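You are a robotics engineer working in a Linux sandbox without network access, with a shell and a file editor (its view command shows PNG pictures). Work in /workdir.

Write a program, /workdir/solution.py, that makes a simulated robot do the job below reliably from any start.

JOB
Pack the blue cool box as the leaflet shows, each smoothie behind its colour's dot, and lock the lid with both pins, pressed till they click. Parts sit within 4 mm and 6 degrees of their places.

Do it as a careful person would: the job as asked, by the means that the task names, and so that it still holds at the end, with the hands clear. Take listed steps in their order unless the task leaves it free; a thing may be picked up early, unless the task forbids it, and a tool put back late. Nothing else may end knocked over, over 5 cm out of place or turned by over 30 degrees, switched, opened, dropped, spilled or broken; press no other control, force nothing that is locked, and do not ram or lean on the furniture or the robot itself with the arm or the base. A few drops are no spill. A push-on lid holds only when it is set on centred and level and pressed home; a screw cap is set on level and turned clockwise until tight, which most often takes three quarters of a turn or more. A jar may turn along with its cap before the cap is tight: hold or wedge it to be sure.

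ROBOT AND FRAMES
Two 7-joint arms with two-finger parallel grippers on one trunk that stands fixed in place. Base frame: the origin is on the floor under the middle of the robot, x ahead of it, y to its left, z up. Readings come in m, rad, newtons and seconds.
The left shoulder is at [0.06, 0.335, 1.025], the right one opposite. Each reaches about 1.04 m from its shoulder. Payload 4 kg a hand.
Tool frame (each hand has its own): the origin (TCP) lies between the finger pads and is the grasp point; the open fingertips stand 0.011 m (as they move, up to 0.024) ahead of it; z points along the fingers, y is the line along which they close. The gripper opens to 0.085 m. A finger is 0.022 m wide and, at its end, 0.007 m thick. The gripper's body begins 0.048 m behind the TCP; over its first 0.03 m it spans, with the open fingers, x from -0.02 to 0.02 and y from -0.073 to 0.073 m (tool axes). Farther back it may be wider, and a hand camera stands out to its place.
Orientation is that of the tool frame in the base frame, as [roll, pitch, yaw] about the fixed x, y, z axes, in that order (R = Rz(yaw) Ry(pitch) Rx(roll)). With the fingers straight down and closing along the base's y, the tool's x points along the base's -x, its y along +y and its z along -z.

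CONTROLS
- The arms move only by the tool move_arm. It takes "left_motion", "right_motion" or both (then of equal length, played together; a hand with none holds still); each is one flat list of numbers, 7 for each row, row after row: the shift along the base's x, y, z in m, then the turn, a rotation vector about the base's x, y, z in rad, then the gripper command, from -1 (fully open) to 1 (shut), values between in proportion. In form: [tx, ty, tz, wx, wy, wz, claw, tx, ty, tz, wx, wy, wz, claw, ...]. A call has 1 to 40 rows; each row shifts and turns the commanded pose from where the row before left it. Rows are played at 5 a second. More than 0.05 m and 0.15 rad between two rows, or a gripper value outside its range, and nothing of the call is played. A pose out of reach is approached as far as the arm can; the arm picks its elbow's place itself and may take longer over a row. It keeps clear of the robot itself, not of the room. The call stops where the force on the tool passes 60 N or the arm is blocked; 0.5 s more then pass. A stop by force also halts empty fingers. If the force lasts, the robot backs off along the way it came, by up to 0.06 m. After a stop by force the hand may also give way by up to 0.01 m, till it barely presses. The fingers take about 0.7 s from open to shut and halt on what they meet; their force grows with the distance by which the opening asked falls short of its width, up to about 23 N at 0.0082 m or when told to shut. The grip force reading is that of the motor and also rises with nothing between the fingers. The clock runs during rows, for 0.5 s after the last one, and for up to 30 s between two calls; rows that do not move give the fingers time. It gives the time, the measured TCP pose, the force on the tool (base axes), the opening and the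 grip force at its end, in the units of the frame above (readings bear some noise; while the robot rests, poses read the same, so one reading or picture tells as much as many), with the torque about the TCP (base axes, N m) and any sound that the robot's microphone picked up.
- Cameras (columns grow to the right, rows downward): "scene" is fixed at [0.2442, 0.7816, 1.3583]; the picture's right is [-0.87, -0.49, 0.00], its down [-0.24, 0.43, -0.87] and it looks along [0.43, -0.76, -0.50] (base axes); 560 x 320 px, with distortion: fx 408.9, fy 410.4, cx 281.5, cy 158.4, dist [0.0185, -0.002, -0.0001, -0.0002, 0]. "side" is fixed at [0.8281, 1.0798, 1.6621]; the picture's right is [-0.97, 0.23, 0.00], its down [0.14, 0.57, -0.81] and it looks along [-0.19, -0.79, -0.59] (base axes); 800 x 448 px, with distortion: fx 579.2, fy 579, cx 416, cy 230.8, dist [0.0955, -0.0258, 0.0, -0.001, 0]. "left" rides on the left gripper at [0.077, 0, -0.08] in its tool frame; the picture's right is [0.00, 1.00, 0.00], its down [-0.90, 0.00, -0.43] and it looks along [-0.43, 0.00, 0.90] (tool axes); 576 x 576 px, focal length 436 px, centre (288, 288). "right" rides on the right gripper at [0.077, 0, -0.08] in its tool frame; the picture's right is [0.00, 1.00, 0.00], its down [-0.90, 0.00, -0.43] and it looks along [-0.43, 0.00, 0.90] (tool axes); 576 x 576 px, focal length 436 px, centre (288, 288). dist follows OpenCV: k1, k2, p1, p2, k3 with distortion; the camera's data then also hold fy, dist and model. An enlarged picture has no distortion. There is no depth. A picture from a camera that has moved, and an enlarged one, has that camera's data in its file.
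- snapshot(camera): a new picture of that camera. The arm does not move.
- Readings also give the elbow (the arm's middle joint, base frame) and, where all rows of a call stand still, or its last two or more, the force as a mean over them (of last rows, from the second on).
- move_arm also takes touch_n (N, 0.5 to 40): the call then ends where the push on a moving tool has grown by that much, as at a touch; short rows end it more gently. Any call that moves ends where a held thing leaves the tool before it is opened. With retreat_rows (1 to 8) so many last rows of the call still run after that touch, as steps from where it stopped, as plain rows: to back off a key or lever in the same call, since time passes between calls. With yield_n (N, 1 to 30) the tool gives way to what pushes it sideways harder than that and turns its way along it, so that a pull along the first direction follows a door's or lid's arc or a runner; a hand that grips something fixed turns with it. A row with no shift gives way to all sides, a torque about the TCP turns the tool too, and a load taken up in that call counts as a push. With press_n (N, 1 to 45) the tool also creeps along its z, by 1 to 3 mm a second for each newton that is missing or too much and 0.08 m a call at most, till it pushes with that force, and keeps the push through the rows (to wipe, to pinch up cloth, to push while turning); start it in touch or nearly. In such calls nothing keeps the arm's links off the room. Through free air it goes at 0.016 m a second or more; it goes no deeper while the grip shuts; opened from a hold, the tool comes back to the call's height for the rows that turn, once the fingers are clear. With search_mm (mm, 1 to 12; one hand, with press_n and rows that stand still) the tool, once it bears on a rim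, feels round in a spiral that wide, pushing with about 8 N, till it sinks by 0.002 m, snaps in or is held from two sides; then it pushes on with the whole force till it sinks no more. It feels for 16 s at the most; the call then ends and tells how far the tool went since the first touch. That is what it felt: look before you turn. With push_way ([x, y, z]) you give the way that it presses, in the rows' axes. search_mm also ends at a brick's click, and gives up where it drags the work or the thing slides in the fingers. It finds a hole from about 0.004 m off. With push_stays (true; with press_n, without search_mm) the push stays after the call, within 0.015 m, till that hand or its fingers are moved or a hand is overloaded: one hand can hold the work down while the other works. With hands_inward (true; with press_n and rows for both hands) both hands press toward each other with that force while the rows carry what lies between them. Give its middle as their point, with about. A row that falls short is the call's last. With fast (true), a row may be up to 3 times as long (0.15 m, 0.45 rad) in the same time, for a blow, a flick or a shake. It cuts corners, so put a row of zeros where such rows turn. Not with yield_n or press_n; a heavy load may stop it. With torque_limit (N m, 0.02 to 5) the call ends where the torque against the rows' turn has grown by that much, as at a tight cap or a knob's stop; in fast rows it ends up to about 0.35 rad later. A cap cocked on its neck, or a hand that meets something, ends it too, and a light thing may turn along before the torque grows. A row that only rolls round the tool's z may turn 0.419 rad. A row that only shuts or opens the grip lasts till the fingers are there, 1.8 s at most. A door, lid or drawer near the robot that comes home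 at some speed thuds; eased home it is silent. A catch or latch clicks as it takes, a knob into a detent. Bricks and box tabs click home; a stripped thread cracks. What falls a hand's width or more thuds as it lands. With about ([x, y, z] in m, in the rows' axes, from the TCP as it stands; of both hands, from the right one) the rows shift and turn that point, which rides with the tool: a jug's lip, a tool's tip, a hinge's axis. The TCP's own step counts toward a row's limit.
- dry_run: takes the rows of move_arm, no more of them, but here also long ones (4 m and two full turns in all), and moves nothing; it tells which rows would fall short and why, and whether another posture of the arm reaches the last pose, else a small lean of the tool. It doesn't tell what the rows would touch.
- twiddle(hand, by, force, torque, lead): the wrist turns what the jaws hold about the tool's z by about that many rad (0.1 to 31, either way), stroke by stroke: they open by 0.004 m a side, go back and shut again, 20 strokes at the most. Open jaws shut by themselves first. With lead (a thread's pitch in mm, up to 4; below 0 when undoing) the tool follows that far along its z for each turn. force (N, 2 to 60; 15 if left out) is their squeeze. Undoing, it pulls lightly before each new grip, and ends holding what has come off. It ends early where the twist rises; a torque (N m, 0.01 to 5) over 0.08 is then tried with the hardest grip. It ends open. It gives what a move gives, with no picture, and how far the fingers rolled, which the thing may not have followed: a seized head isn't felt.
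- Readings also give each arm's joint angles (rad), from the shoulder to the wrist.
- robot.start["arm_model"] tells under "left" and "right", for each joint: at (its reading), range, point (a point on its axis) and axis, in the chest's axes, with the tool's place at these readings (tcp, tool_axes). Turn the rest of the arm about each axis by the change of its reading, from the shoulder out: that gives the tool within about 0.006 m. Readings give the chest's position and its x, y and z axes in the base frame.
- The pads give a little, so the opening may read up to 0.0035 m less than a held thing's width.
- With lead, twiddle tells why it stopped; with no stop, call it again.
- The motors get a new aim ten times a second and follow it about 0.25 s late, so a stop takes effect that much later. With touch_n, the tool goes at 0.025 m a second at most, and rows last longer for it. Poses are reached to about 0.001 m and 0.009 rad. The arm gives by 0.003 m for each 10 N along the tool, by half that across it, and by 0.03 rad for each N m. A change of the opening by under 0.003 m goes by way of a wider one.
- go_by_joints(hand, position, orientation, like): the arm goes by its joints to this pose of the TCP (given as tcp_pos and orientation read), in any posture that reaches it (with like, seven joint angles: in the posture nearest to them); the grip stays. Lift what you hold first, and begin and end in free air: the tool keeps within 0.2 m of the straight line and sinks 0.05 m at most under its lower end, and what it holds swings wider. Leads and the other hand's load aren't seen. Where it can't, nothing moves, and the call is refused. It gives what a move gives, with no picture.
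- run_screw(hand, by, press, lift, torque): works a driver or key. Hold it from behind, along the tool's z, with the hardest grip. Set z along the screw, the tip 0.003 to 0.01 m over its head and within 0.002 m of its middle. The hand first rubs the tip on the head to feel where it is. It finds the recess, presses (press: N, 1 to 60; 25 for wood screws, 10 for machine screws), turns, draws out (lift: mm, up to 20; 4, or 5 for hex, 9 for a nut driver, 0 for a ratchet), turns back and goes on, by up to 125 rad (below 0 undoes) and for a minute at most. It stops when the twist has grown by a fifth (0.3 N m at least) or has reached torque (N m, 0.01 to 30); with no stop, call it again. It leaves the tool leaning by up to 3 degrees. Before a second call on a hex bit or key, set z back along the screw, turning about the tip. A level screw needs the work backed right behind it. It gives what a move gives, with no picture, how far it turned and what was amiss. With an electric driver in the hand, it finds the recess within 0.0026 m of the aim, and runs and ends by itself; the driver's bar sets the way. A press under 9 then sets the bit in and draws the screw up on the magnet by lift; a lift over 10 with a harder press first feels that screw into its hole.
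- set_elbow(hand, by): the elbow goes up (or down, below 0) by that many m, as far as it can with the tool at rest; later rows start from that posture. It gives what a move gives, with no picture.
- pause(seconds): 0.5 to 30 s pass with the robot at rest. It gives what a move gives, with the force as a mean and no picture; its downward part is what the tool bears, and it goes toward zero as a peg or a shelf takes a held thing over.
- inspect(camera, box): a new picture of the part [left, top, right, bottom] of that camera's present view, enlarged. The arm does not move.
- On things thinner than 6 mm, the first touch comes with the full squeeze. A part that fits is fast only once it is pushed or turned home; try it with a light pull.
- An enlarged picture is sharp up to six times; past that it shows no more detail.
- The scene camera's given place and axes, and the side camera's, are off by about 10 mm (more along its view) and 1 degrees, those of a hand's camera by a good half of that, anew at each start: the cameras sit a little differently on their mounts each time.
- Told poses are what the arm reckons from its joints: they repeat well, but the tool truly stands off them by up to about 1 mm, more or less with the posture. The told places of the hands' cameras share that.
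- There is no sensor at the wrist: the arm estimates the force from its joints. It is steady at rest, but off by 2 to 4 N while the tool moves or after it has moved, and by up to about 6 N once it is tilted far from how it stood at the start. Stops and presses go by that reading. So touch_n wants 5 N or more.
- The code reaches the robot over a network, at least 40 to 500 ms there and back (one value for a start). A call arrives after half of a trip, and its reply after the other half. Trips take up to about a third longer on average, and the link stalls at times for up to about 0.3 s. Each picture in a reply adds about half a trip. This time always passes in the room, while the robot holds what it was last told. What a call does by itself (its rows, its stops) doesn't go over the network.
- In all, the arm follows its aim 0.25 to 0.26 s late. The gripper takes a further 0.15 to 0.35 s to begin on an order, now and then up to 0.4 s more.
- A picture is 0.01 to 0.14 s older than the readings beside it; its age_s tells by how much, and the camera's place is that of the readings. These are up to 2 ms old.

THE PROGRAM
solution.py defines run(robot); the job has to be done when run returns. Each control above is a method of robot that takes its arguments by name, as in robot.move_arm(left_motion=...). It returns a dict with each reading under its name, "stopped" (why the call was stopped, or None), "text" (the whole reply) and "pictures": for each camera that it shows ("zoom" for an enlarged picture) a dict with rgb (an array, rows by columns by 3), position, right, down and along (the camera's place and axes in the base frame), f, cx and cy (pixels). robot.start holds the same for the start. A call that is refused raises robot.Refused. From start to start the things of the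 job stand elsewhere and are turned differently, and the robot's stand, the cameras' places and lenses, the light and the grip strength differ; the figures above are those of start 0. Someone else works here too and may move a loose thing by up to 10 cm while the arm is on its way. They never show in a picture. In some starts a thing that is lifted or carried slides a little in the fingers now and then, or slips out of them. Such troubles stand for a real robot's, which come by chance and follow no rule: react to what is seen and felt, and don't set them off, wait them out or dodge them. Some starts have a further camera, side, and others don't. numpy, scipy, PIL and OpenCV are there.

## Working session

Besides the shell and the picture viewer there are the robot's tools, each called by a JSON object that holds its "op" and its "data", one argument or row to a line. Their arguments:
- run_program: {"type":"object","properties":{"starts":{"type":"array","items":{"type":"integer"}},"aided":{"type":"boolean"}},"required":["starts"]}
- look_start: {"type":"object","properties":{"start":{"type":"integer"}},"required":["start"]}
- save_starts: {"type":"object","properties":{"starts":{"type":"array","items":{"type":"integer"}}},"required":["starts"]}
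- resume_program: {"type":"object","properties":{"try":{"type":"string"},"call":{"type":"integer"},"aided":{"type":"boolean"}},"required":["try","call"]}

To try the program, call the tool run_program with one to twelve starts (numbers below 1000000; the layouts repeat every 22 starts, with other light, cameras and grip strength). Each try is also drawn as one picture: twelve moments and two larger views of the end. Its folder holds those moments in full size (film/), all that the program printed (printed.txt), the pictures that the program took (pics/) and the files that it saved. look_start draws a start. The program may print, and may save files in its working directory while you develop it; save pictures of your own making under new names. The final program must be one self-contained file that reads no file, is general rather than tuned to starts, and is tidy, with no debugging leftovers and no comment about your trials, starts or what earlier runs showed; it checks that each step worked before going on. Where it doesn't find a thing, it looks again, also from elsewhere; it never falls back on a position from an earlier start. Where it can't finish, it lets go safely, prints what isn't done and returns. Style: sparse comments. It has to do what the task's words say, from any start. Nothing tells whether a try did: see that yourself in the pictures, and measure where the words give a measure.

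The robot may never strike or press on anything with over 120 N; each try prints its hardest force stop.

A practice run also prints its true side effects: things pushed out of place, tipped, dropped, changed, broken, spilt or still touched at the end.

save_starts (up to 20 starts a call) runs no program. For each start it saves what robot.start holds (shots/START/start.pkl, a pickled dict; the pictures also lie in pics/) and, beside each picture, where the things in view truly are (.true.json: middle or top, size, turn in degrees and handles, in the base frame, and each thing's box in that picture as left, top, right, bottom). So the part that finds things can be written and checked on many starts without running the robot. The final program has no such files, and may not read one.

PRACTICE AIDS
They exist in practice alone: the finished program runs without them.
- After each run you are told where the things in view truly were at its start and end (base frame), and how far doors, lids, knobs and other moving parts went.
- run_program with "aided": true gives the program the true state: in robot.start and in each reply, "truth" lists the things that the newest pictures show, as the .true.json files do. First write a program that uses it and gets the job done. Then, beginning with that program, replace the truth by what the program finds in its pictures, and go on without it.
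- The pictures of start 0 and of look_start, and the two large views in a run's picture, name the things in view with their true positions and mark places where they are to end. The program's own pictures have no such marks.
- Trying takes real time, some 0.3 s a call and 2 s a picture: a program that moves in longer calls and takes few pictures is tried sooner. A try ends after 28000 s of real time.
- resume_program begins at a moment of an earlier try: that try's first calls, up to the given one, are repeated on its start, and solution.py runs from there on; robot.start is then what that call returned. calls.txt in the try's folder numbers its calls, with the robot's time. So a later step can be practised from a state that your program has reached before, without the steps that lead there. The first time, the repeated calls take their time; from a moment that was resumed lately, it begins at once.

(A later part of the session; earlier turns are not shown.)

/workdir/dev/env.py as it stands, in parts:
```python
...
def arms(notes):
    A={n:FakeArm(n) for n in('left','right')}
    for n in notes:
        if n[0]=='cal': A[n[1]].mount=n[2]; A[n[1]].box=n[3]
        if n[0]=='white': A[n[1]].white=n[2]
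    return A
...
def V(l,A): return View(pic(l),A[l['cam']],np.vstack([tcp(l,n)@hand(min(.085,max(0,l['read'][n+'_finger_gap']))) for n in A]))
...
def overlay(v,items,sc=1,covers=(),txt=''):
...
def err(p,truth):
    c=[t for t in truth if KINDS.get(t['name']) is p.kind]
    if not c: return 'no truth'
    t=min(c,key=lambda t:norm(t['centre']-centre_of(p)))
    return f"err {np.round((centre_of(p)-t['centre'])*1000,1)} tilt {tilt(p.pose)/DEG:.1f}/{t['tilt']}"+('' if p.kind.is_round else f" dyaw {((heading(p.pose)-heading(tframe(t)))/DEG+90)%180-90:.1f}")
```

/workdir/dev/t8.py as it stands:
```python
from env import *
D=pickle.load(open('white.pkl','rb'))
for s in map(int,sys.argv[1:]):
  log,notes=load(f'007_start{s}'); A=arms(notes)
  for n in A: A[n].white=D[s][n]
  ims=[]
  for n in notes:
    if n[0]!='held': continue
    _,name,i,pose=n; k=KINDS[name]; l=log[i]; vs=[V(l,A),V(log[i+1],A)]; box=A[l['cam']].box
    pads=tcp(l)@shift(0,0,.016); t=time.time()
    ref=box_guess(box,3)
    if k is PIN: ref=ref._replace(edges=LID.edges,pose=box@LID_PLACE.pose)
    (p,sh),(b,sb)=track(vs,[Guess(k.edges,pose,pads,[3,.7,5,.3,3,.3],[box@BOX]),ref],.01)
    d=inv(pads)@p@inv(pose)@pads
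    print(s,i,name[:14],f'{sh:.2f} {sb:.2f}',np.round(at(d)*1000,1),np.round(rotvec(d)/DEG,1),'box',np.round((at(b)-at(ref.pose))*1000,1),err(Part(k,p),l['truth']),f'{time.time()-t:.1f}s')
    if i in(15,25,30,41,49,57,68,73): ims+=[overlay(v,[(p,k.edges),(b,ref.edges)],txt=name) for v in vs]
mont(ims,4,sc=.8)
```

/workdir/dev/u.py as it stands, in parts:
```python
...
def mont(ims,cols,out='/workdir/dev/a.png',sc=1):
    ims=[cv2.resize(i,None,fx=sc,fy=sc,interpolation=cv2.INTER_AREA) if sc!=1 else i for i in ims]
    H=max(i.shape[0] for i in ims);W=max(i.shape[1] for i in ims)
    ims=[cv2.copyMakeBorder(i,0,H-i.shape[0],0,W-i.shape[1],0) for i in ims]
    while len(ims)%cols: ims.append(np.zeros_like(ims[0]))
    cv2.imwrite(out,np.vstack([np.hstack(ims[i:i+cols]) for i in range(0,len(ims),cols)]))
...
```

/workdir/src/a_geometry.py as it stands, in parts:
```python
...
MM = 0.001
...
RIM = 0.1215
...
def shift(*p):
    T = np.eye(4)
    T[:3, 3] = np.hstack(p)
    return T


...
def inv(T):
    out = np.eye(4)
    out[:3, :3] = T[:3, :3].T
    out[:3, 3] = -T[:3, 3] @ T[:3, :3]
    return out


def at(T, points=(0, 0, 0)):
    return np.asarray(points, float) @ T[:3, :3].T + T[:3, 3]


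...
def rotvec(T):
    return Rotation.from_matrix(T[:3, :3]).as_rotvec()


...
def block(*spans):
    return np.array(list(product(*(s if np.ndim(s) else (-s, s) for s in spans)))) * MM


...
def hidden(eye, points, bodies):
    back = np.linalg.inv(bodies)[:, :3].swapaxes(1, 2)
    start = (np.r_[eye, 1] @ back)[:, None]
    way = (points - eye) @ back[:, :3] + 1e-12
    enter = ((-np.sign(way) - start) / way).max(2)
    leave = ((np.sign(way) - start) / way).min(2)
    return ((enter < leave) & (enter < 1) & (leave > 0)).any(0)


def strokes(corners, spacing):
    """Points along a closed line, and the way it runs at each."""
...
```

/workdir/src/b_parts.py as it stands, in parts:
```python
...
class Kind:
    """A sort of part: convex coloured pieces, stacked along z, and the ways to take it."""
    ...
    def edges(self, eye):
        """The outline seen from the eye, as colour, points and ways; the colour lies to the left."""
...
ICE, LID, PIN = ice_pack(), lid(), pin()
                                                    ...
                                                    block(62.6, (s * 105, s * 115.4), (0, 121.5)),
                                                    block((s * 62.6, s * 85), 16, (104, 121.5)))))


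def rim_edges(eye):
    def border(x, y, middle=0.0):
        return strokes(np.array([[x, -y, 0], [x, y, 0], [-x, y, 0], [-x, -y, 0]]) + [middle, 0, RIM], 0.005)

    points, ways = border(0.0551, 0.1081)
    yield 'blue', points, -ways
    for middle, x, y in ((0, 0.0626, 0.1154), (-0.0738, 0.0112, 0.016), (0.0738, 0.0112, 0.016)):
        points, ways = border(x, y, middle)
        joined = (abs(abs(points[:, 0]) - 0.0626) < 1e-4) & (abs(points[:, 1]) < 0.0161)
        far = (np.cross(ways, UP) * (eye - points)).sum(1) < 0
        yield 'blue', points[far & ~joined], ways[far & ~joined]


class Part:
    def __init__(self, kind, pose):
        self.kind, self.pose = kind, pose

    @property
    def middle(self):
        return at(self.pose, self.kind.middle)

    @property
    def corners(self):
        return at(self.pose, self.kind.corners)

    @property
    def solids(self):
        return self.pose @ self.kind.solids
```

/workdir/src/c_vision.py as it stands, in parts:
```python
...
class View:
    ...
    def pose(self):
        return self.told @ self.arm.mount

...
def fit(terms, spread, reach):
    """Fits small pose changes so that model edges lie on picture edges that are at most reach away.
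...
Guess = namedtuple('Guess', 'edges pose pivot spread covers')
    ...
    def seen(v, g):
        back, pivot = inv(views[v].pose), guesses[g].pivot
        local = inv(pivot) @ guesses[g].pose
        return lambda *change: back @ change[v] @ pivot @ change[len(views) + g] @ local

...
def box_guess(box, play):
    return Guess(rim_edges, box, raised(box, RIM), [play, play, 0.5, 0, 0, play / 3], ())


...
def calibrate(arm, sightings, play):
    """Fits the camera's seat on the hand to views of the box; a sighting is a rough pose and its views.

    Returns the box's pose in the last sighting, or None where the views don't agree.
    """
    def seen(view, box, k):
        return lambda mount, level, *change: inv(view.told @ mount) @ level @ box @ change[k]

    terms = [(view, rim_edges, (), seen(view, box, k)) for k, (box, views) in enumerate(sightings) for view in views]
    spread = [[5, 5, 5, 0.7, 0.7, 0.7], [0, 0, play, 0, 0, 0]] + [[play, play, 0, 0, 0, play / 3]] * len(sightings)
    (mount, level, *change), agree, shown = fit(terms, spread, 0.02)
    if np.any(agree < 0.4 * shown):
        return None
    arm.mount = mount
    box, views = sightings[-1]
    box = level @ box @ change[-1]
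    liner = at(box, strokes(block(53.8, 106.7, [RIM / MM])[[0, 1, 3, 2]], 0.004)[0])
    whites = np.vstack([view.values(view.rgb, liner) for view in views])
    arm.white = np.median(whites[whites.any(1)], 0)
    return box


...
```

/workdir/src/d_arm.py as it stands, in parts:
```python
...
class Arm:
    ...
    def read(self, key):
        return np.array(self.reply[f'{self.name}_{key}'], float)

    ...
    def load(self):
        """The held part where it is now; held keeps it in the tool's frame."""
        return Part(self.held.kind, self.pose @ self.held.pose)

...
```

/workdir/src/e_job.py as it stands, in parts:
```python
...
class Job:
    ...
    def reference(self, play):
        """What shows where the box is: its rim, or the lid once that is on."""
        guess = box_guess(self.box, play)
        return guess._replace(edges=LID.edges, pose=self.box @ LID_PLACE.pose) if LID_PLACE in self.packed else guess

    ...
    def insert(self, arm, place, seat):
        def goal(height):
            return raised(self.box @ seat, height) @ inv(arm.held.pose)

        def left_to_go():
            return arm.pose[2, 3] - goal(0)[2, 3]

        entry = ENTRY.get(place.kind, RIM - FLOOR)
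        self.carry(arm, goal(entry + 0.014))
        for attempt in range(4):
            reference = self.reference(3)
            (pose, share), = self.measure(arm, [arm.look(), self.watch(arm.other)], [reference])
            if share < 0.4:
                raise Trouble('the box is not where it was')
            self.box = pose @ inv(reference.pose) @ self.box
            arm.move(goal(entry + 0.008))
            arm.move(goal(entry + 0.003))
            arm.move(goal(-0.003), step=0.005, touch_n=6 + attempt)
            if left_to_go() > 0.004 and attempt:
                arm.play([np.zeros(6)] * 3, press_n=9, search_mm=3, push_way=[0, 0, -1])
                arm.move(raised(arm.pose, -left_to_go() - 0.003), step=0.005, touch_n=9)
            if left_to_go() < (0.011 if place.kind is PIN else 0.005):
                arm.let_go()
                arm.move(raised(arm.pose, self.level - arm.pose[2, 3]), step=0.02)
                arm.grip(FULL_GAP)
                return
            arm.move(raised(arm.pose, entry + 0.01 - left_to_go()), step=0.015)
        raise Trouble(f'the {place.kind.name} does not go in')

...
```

View /workdir/dev/a.png

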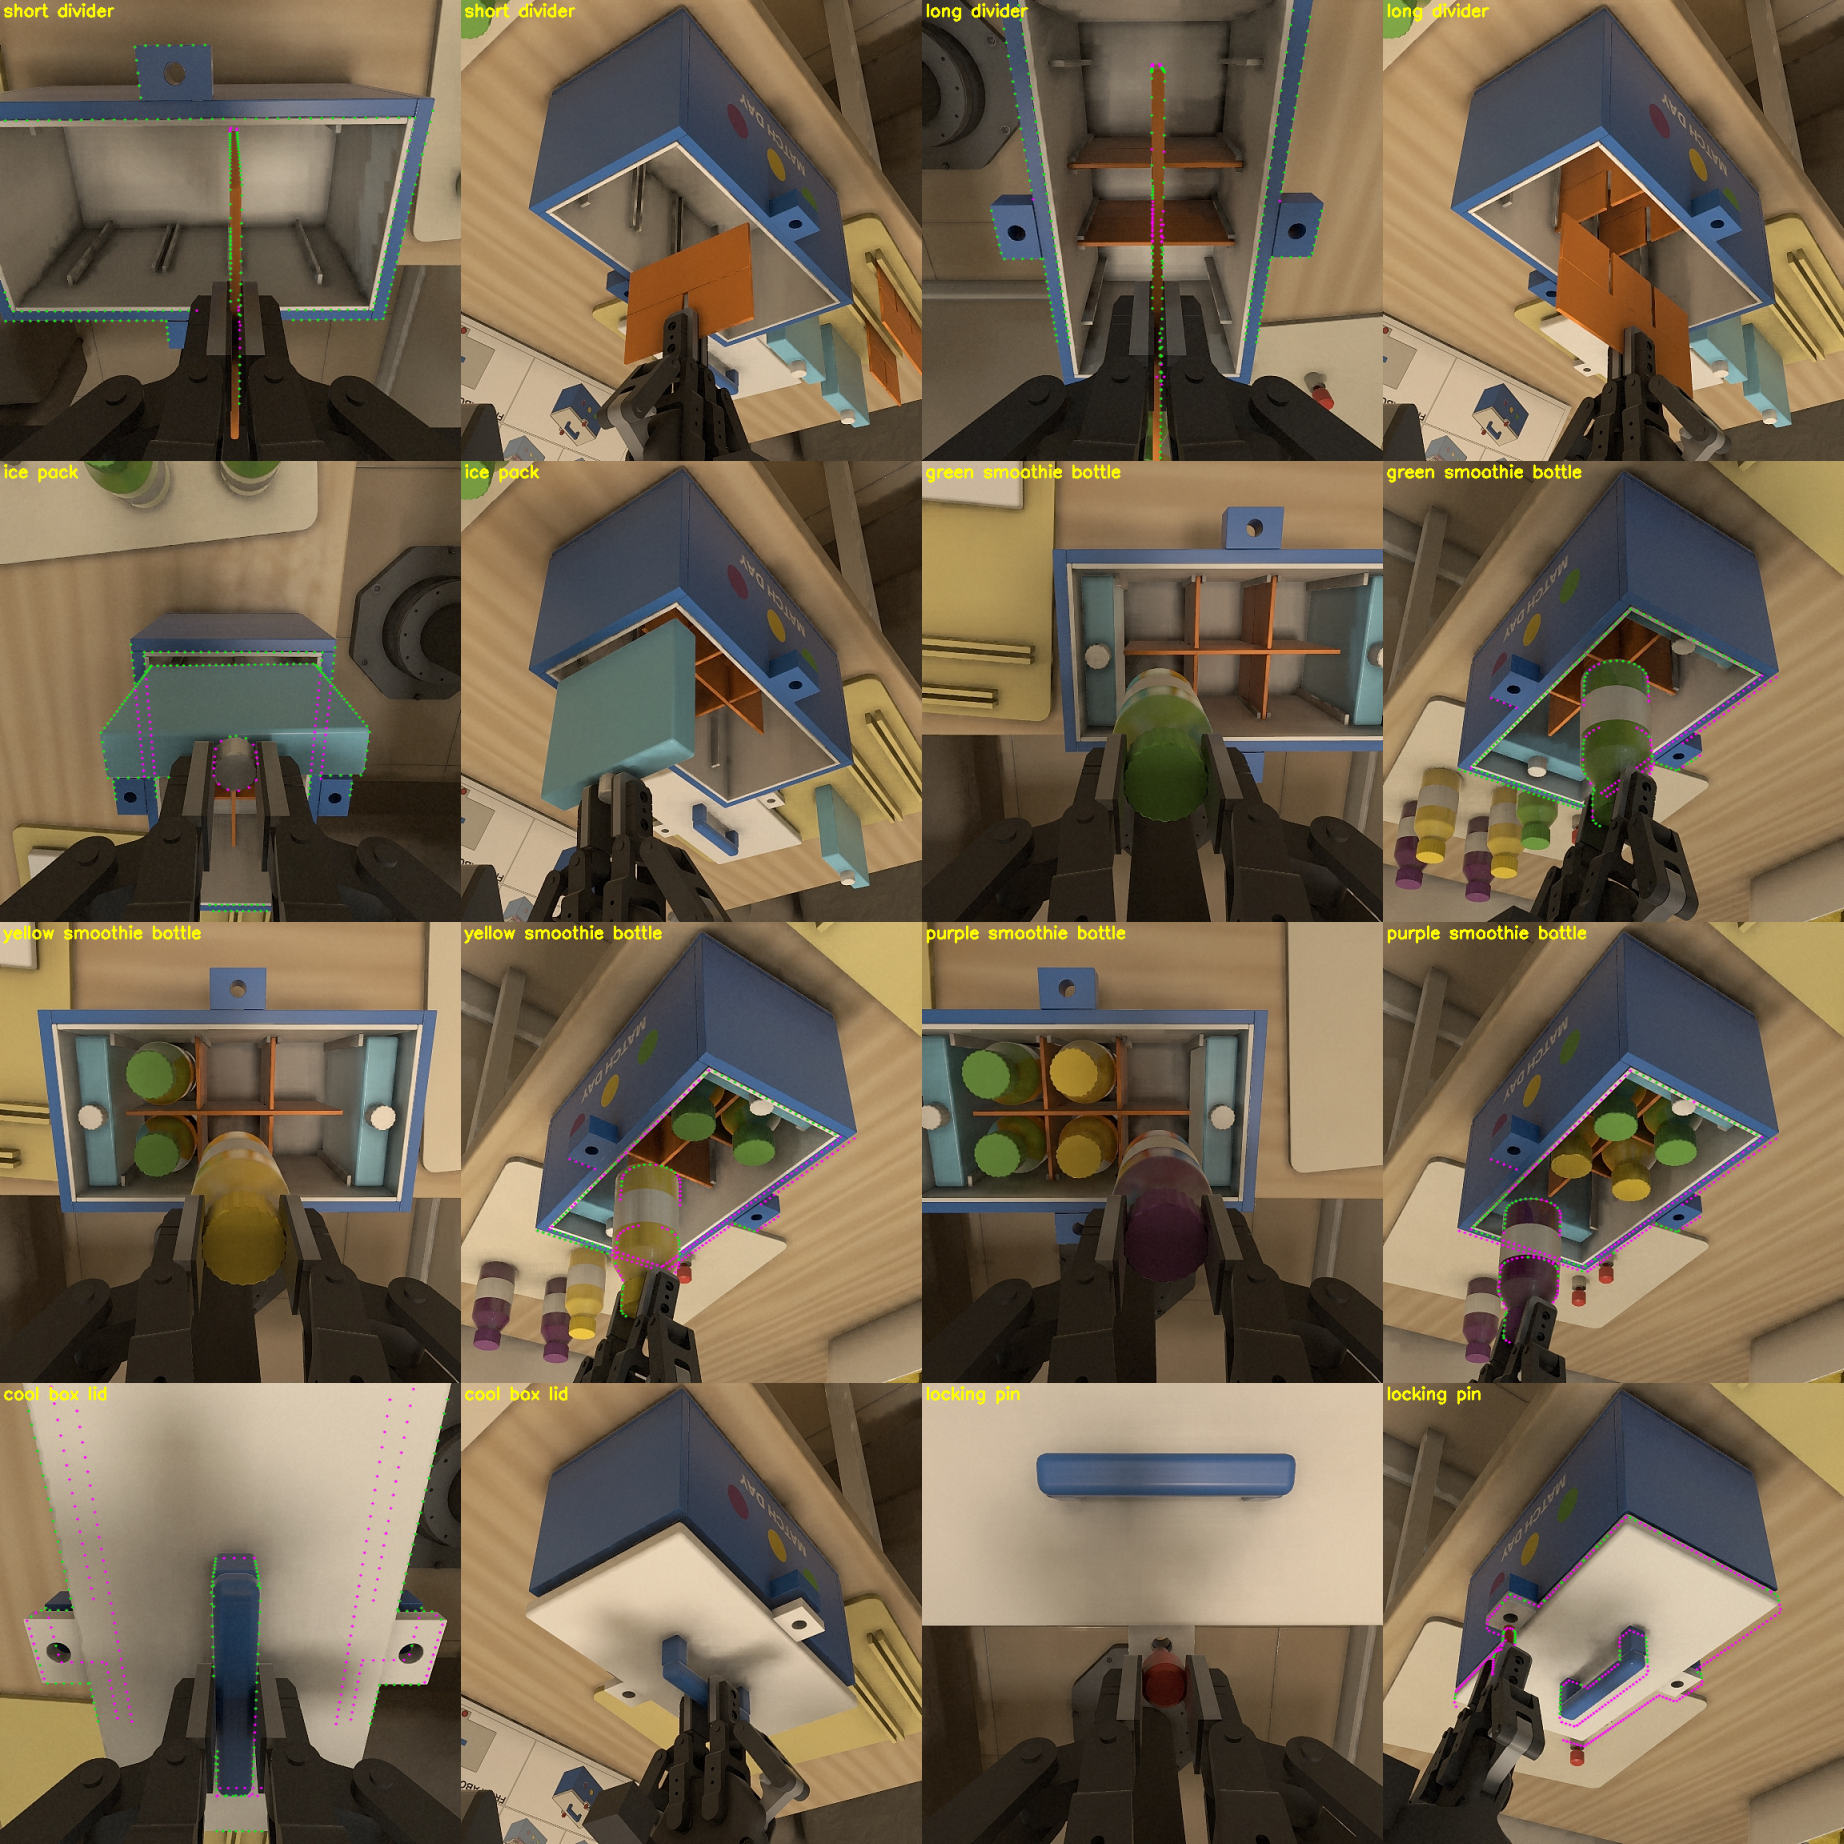

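```bash
cd /workdir && python3 - <<'E'
def sub(p,*pairs):
    s=open(p).read()
    for a,b in zip(pairs[::2],pairs[1::2]):
        assert s.count(a)==1,(a,s.count(a)); s=s.replace(a,b)
    open(p,'w').write(s)
open('dev/ed.py','w').write('''def sub(p,*pairs):
    p='/workdir/'+p; s=open(p).read()
    for a,b in zip(pairs[::2],pairs[1::2]):
        assert s.count(a)==1,(a,s.count(a)); s=s.replace(a,b)
    open(p,'w').write(s)
def between(p,a,b,new):
    p='/workdir/'+p; s=open(p).read(); i=s.index(a); j=s.index(b,i+1) if b else len(s)
    open(p,'w').write(s[:i]+new+s[j:])
''')
import sys; sys.path.insert(0,'dev'); from ed import *
sub('src/a_geometry.py',"(enter < 1) & (leave > 0)","(enter > 0) & (enter < 1)")
between('src/b_parts.py',"def rim_edges","class Part",'''SHELL = Kind('box', 'blue', 61, [('blue', block(62.6, 115.4, (0, 121.5))), ('blue', block(85, 16, (104, 121.5)))], [])


def rim_line(x, y):
    return strokes(block(x, y, [RIM / MM])[[0, 1, 3, 2]], 0.004)


def box_edges(eye):
    yield 'blue', *rim_line(55.1, 108.1)
    yield from SHELL.edges(eye)


''')
sub('src/b_parts.py',"121.5)))))\n\n\nSHELL","121.5)))))\nSHELL")
sub('src/c_vision.py',"Guess(rim_edges,","Guess(box_edges,","(view, rim_edges,","(view, box_edges,","strokes(block(53.8, 106.7, [RIM / MM])[[0, 1, 3, 2]], 0.004)[0]","rim_line(53.8, 106.7)[0]")
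E
cd dev && cat > t9.py <<'E'
from env import *
out={}
for s in (1,2,3,4,7,8,10,11,15,16,21):
  log,notes=load(f'007_start{s}'); A=arms(notes); old={n:(A[n].mount,A[n].box) for n in A}; far=[n for n in notes if n[0]=='cal'][0][3]
  G=lambda *i:[V(log[k],A) for k in i]
  tb=[t for t in log[5]['truth'] if t['name']=='blue cool box'][0]['centre']
  b=calibrate(A['left'],[(far,G(1,2,3)),(shift(.585,-.02,.74),G(5,6,7,9))],20)
  b2=calibrate(A['right'],[(b,G(10,11,12,13))],1)
  f=lambda n,b:f"{np.round(at(A[n].mount)*1000,1)} {np.round(rotvec(A[n].mount)*1000)} "+('None' if b is None else f"{np.round((at(b)-[tb[0],tb[1],.74])*1000,1)}")
  print(s,f('left',b),f('right',b2),A['left'].white,A['right'].white)
  out[s]=[x for n,B in(('left',b),('right',b2)) for x in(('cal',n,A[n].mount,b if B is None else B),('white',n,A[n].white))]
  if s==8: mont([overlay(v,[(B,box_edges)]) for v,B in zip(G(1,5,6,9,10,11,12,13),[far]+[b]*3+[b if b2 is None else b2]*4)],4,sc=.8)
pickle.dump(out,open('cal.pkl','wb'))
E
python3 t9.py
```

```text
1 [-0.8  2.7 10.2] [  8.  -5. -10.] [-0.6  0.8 -1. ] [ 5.7 -0.8  3.5] [  7. -14.  -1.] [-0.7 -0.7  0.4] [210. 188. 162.] [206. 179. 153.]
2 [-1.8 -3.  -3.1] [-15.  -2.  -5.] [-1.6  0.9 -0.9] [-5.9  0.4 -8.9] [-0.  9.  2.] [-0.6  0.2  0.4] [185. 168. 144.] [201. 179. 149.]
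3 [ 4.6 -1.2 -0.3] [-1.  7. -1.] [-0.1  0.8 -0.3] [-3.9  3.3 -2.3] [-3. -3.  7.] [ 0.8 -0.1  1.7] [195. 176. 155.] [186.5 172.5 151. ]
4 [0.3 2.1 4.5] [5. 2. 3.] [ 1.  -0.1 -0.6] [-4.1 -2.9  6.7] [ 3.  2. -9.] [0.9 1.3 0.8] [188. 164. 142.] [196. 166. 141.]
7 [-7.2  2.8  1.8] [6. 1. 2.] [ 0.2 -0.3 -0.4] [-3.5 -0.   1.6] [-9.  2. -6.] [0.2 0.3 1.4] [218. 199. 178.] [222. 203. 180.]
8 [-4.6  0.5 -2.3] [  4. -14.   1.] [ 2.1 -0.6 -1.3] [-0.5  7.7 -0.8] [13.  2.  4.] [-0.1 -0.8  3. ] [194. 174. 155.] [210. 180. 156.]
10 [ 4.5  0.9 -3.7] [ 5. -1.  4.] [-0.4 -0.3 -0.1] [ 2.6 -2.   5. ] [ 4. -2. -6.] [ 0.  -0.2  0.8] [200. 187. 172.] [219. 198. 175.]
11 [-1.6 -7.9 -8.3] [-5.  4. -7.] [ 1.1 -0.   0.4] [ 2.6 -1.2  1.5] [-0.  5.  5.] [ 0.4 -0.4  1.1] [196. 180. 160.] [188.  169.5 145.5]
15 [ 5.2 -1.6 -4.7] [-2.  3. -1.] [ 0.9  0.  -0.4] [-1.3 -1.9 10.2] [ 3. -2.  7.] [ 0.3 -0.3  0.9] [209.5 185.  158.5] [206.5 185.5 163.5]
16 [5.6 3.8 9. ] [-6. -3.  4.] [ 0.5  0.6 -0.4] [ 2.5  6.9 -2. ] [-3.  7.  7.] [-0.3  0.4  0.5] [222. 213. 193.] [194. 173. 147.]
21 [-1.3 -1.5 -8.6] [-0.  1. -8.] [0.3 0.3 0.5] [-5.5 -1.3 -1.7] [12. -3. -7.] [0.8 0.4 0.4] [196. 176. 153.] [196.  176.  154.5]
```

View /workdir/dev/a.png

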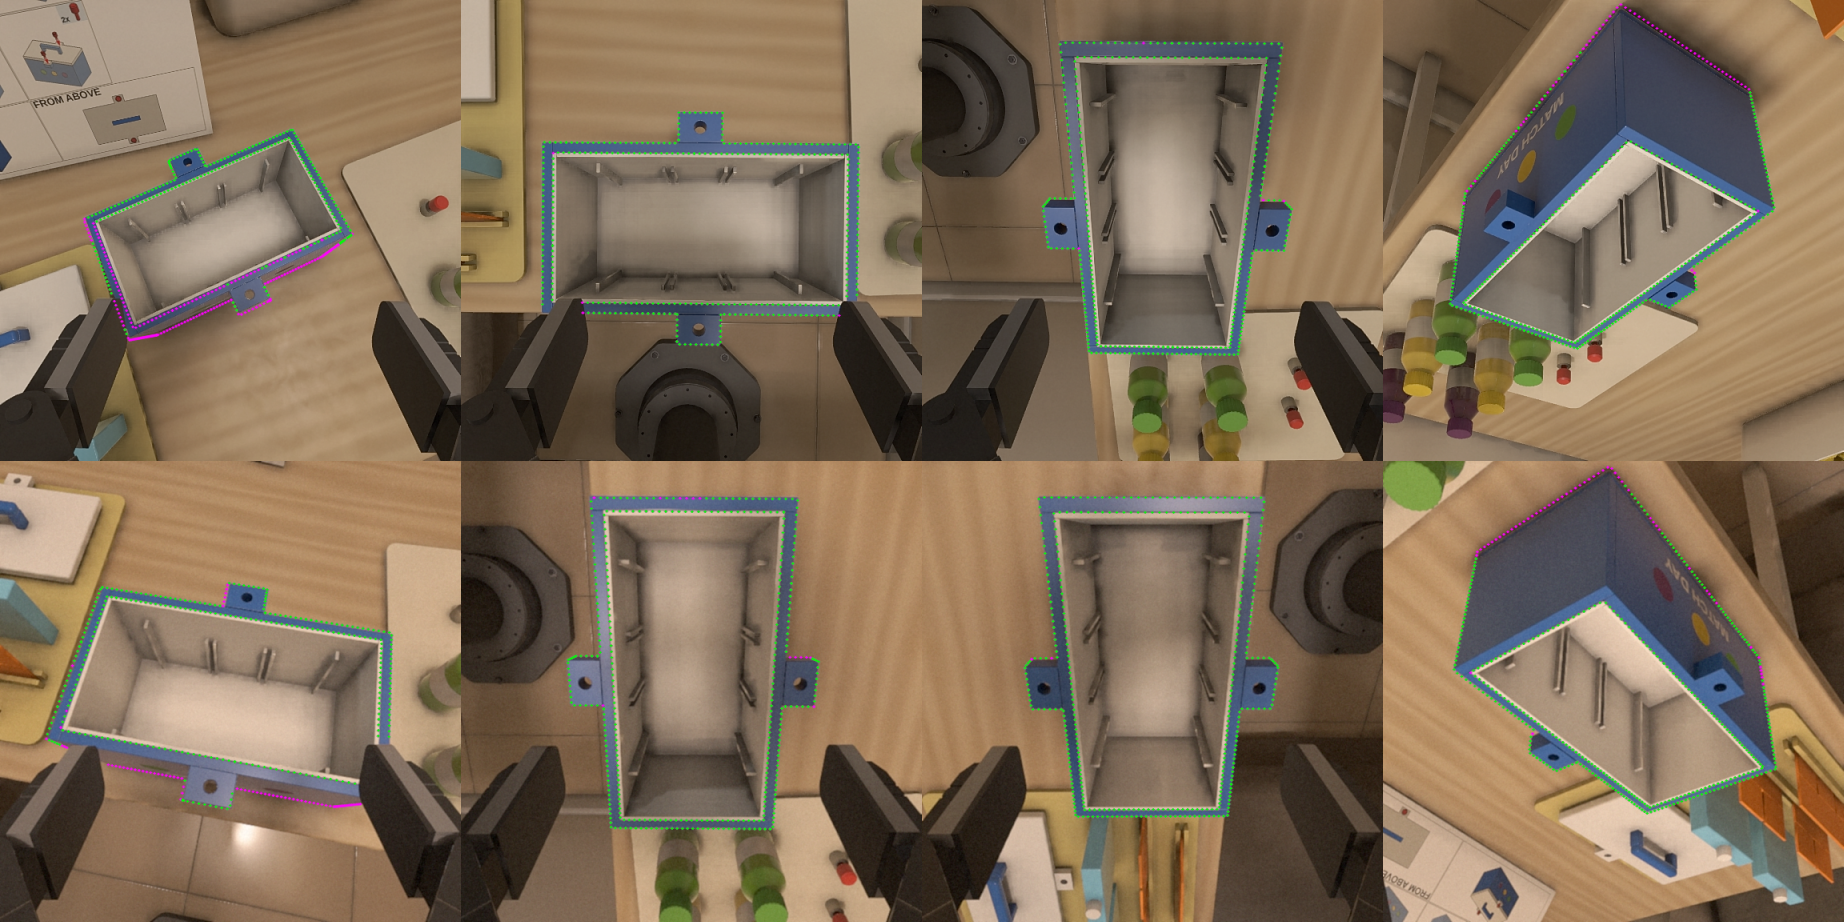

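```bash
cd /workdir/dev && python3 - <<'E'
from ed import *
sub('src/b_parts.py',"    yield from SHELL.edges(eye)\n","""    for colour, points, ways in SHELL.edges(eye):
        off_table = points[:, 2] > 0.005
        yield colour, points[off_table], ways[off_table]
""")
between('src/c_vision.py',"    def seen(view, box, k):","    if np.any(agree","""    def seen(view, box, k, v):
        back = inv(view.told)
        return lambda mount, level, *change: inv(mount) @ back @ level @ box @ change[k] @ change[-1 - v]

    shots = [(view, box, k) for k, (box, views) in enumerate(sightings) for view in views]
    terms = [(shot[0], box_edges, (), seen(*shot, v)) for v, shot in enumerate(shots)]
    spread = [[5, 5, 5, 0.5, 0.5, 0.5], [0, 0, play, 0, 0, 0]] + [[play, play, 0, 0, 0, play / 3]] * len(sightings)
    spread += [[0.4, 0.4, 0.4, 0.05, 0.05, 0.05]] * len(shots)
    (mount, level, *change), agree, shown = fit(terms, spread, 0.02)
""")
sub('src/e_job.py',"            reference = self.reference(3)\n","            reference = self.reference(0.5 if place.kind is LID else 3)._replace(covers=[arm.load.solids])\n")
E
python3 t9.py; python3 - <<'E'
from ed import *
sub('dev/t8.py',"A=arms(notes)\n  for n in A: A[n].white=D[s][n]","A=arms(pickle.load(open('cal.pkl','rb'))[s])","ref=box_guess(box,3)","ref=box_guess(box,.5 if k is LID else 3)._replace(covers=[pose@k.solids])",
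"err(Part(k,p),l['truth']),f'{time.time()-t:.1f}s')","'rel',err(Part(k,shift(np.r_[[t for t in l['truth']+log[i-1]['truth']+log[5]['truth'] if t['name']=='blue cool box'][0]['centre'][:2],.74]-at(b@inv(ref.pose)@box))@p),l['truth']))")
E
python3 t8.py 8 2
```

```text
1 [-0.5  3.1  9.7] [ 8. -6. -7.] [-1.2  1.  -0.2] [ 5.6 -0.5  3.6] [  9. -14.   2.] [-1.   1.3  0.2] [203.  184.  162.5] [176. 152. 134.]
2 [-0.8 -3.2 -2.6] [-15.  -6.   5.] [-4.2 -0.3 -1.6] [-5.2  0.1 -8.5] [-1.  7. -0.] [-3.9 -0.5 -0. ] [109.  101.  102.5] [115.  101.  114.5]
3 [ 4.9 -0.9  0.2] [-0.  6. -1.] [-5.1  0.1 -0.5] [-4.2  2.9 -2.1] [-4. -2.  5.] [-4.7  0.1  1.6] [112.  99. 112.] [103.  102.5 117.5]
4 [-0.   1.3  5.2] [4. 3. 3.] [-0.9 -0.8 -1.9] [-3.5 -3.3  7.1] [ 3. -0. -8.] [-0.7 -0.6  0.6] [98. 83. 84.] [93. 79. 76.]
7 [-7.5  2.6  1.8] [6. 2. 3.] [ 1.   2.1 -0.3] [-3.  -0.4  2.1] [-10.   0.  -4.] [1.1 2.2 1. ] [164. 151. 138.] [178.  163.  153.5]
8 [-5.5 -0.7 -1.8] [  1. -11.  -2.] [ 1.2 -2.3 -2.7] [-0.7  6.8  0.6] [12.  2. -1.] [ 1.9 -2.9  1.1] [139. 123. 116.] [128.  108.  103.5]
10 [ 4.3  0.9 -4.2] [ 4. -0.  5.] [0.  2.  0.8] [ 2.4 -2.   5.1] [ 4. -1. -7.] [0.1 2.  0.7] [141. 133. 130.] [176.  157.5 143. ]
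11 [-1.8 -8.6 -7.9] [ -7.   5. -10.] [ 1.2 -1.9  0.2] [ 3.2 -1.7  1.6] [-2.  3.  6.] [ 1.1 -1.8  1.1] [170.  157.  141.5] [154.  137.  116.5]
15 [ 5.5 -1.2 -5.1] [-2.  2.  2.] [-0.1  0.   0.3] [-1.  -2.4 10. ] [ 1. -3.  7.] [-0.1  0.1  1.1] [204.5 182.  158. ] [201.5 183.  165. ]
16 [4.9 3.1 9.4] [-7. -0.  1.] [-3.6 -1.7 -1.6] [ 2.7  6.6 -1.7] [-3.  6.  5.] [-3.4 -1.7  0.3] [111.5 112.  125. ] [86. 81. 84.]
21 [-0.8 -0.7 -9.5] [ 0. -0. -6.] [-0.4  1.   3.1] [-5.3 -1.5 -2.4] [ 11.  -3. -10.] [-0.6  0.9  1. ] [156.5 142.5 133. ] [171.  154.5 136.5]
8 15 short divider 0.77 0.86 [ 1.6 -0.1  2.2] [ 0.   0.2 -0.2] box [0.4 1.7 0.9] rel err [-0.   0.9 -0.5] tilt 0.5/0 dyaw 0.2
8 20 short divider 0.74 0.89 [1.7 0.2 1.3] [ 0.  -0.1 -0.3] box [0.1 2.3 0.9] rel err [-0.3  0.4  0.5] tilt 0.2/0 dyaw 0.0
8 25 long divider 0.66 0.93 [0.6 0.8 4.3] [-0.1 -0.1  0.4] box [0.7 2.  1.4] rel err [ 0.3  0.5 -0.2] tilt 0.2/0 dyaw -0.5
8 30 ice pack 0.76 0.81 [-0.4 -0.6  4.1] [ 0.1 -0.1 -0.2] box [0.7 2.1 0.4] rel err [-0.3  1.1 -0.6] tilt 0.2/0 dyaw 0.5
8 35 ice pack 0.86 0.92 [ 0.2 -0.4  4.3] [ 0.3  0.3 -0.1] box [0.2 2.1 0.7] rel err [ 0.5  0.8 -0.7] tilt 0.6/0 dyaw -0.1
8 41 green smoothie 0.50 0.95 [ 0.1  0.6 -1.1] [-0.1  0.6 -0. ] box [-2.1  2.1  0.1] rel err [ 0.6 -0.5  0.2] tilt 0.6/1
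8 45 green smoothie 0.47 0.85 [ 0.3  0.2 -0.9] [-0.2 -0.2 -0. ] box [-1.7  2.5  0.2] rel err [ 0.  -0.3 -0.1] tilt 0.3/0
8 49 yellow smoothi 0.53 0.97 [ 0.5  0.2 -1.4] [-0.   0.1 -0. ] box [-1.9  2.6  0.3] rel err [ 0.1 -0.8  0.4] tilt 0.2/0
8 53 yellow smoothi 0.47 0.87 [ 1.   0.4 -1.2] [-0.2  0.5 -0. ] box [-1.8  2.6  0.6] rel err [ 0.8 -0.9 -0.1] tilt 0.4/1
8 57 purple smoothi 0.35 0.96 [-0.6 -0.5 -0.1] [0. 0. 0.] box [-1.8  2.5  0.5] rel err [-0.5 -0.1 -1.9] tilt 0.1/1
8 61 purple smoothi 0.39 0.87 [-0.5 -0.  -0.6] [-0.  -4.5 -0. ] box [-1.8  2.5  0.4] rel err [-3.8 -0.3 -1.6] tilt 4.7/1
8 68 cool box lid 0.41 0.74 [-1.1 -0.8  3.1] [ 0.1 -0.5  0.4] box [-0.5  0.3  0.1] rel err [ 0.5  3.  -0.5] tilt 0.4/0 dyaw -0.8
8 73 locking pin 0.66 0.41 [-0.8  0.1 -0.4] [ 0.  -0.1  0. ] box [0.7 0.1 0. ] rel err [-3.   2.  -1.9] tilt 0.1/2
8 79 locking pin 0.53 0.31 [0.3 0.  0.1] [ 0.  -0.9 -0. ] box [ 1.8 -2.5  0.2] rel err [-3.6  4.2 -1.3] tilt 1.1/0
2 15 short divider 0.88 0.39 [ 1.9 -1.2  1.9] [0.1 0.1 0.1] box [3.2 1.3 0.9] rel err [ 2.1  0.6 -0.9] tilt 0.3/0 dyaw 0.1
2 20 short divider 0.91 0.41 [ 1.1 -1.1  0.3] [ 0.2 -0.2  0. ] box [2.5 1.4 0.6] rel err [2.6 0.2 0.2] tilt 0.4/0 dyaw -0.4
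2 25 long divider 0.77 0.47 [ 1.1 -0.4 -0.1] [-0.2  0.1  0.2] box [2.9 1.  0.6] rel err [0.7 0.5 1.1] tilt 0.4/0 dyaw -0.0
2 30 ice pack 0.46 0.23 [-3.   0.3  2. ] [ 0.2  0.  -0.3] box [3.2 1.7 0.6] rel err [ 0.1  1.  -1.6] tilt 0.2/0 dyaw -1.0
2 35 ice pack 0.49 0.32 [-2.2  0.4  3. ] [-0.3 -0.2 -0.1] box [2.  0.7 0.5] rel err [ 1.3  0.8 -1.6] tilt 0.4/0 dyaw -0.7
2 41 green smoothie 0.57 0.46 [-0.1 -0.1  0.6] [-0.   0.6 -0. ] box [ 2.9  1.9 -0.1] rel err [ 1.1 -1.3 -0. ] tilt 0.5/0
2 45 green smoothie 0.45 0.48 [-0.4  0.   1.5] [-0.   0.3 -0. ] box [ 2.2  1.4 -0.1] rel err [ 1.1 -1.  -0.2] tilt 0.7/0
2 49 yellow smoothi 0.53 0.41 [-1.1  0.1  0.1] [-0.   0.3 -0. ] box [ 3.3  1.  -0.2] rel err [ 0.8 -0.5 -0.5] tilt 0.1/0
2 53 yellow smoothi 0.50 0.44 [-0.3  0.1  1. ] [-0.1  0.4 -0. ] box [ 3.   1.1 -0.2] rel err [ 1.  -0.8 -0.8] tilt 0.4/0
2 57 purple smoothi 0.34 0.50 [-1.9  0.1  1.6] [-0.   1.2 -0. ] box [ 2.2  0.6 -0.2] rel err [ 1.1  0.4 -1.2] tilt 1.1/0
2 61 purple smoothi 0.31 0.53 [-1.5  0.2  2.8] [ 0.   1.9 -0. ] box [ 2.2  0.6 -0.2] rel err [ 2.   0.1 -1.9] tilt 1.8/1
2 68 cool box lid 0.13 0.00 [-2.8  0.2  5.2] [-0.  -1.2  0.2] box [-0.  0. -0.] rel err [ 3.1  4.2 -3.7] tilt 1.1/0 dyaw 0.1
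2 73 locking pin 0.55 0.12 [-1.1  0.5  2.1] [-0.  -0.9 -0. ] box [ 0.4  1.6 -0. ] rel err [ 2.4 -1.9 -2.2] tilt 1.1/1
2 79 locking pin 0.53 0.16 [-1.2  0.3  1.8] [-0.  -0.6 -0. ] box [ 0.5  1.7 -0. ] rel err [ 3.2 -1.8 -2.4] tilt 0.4/1
```

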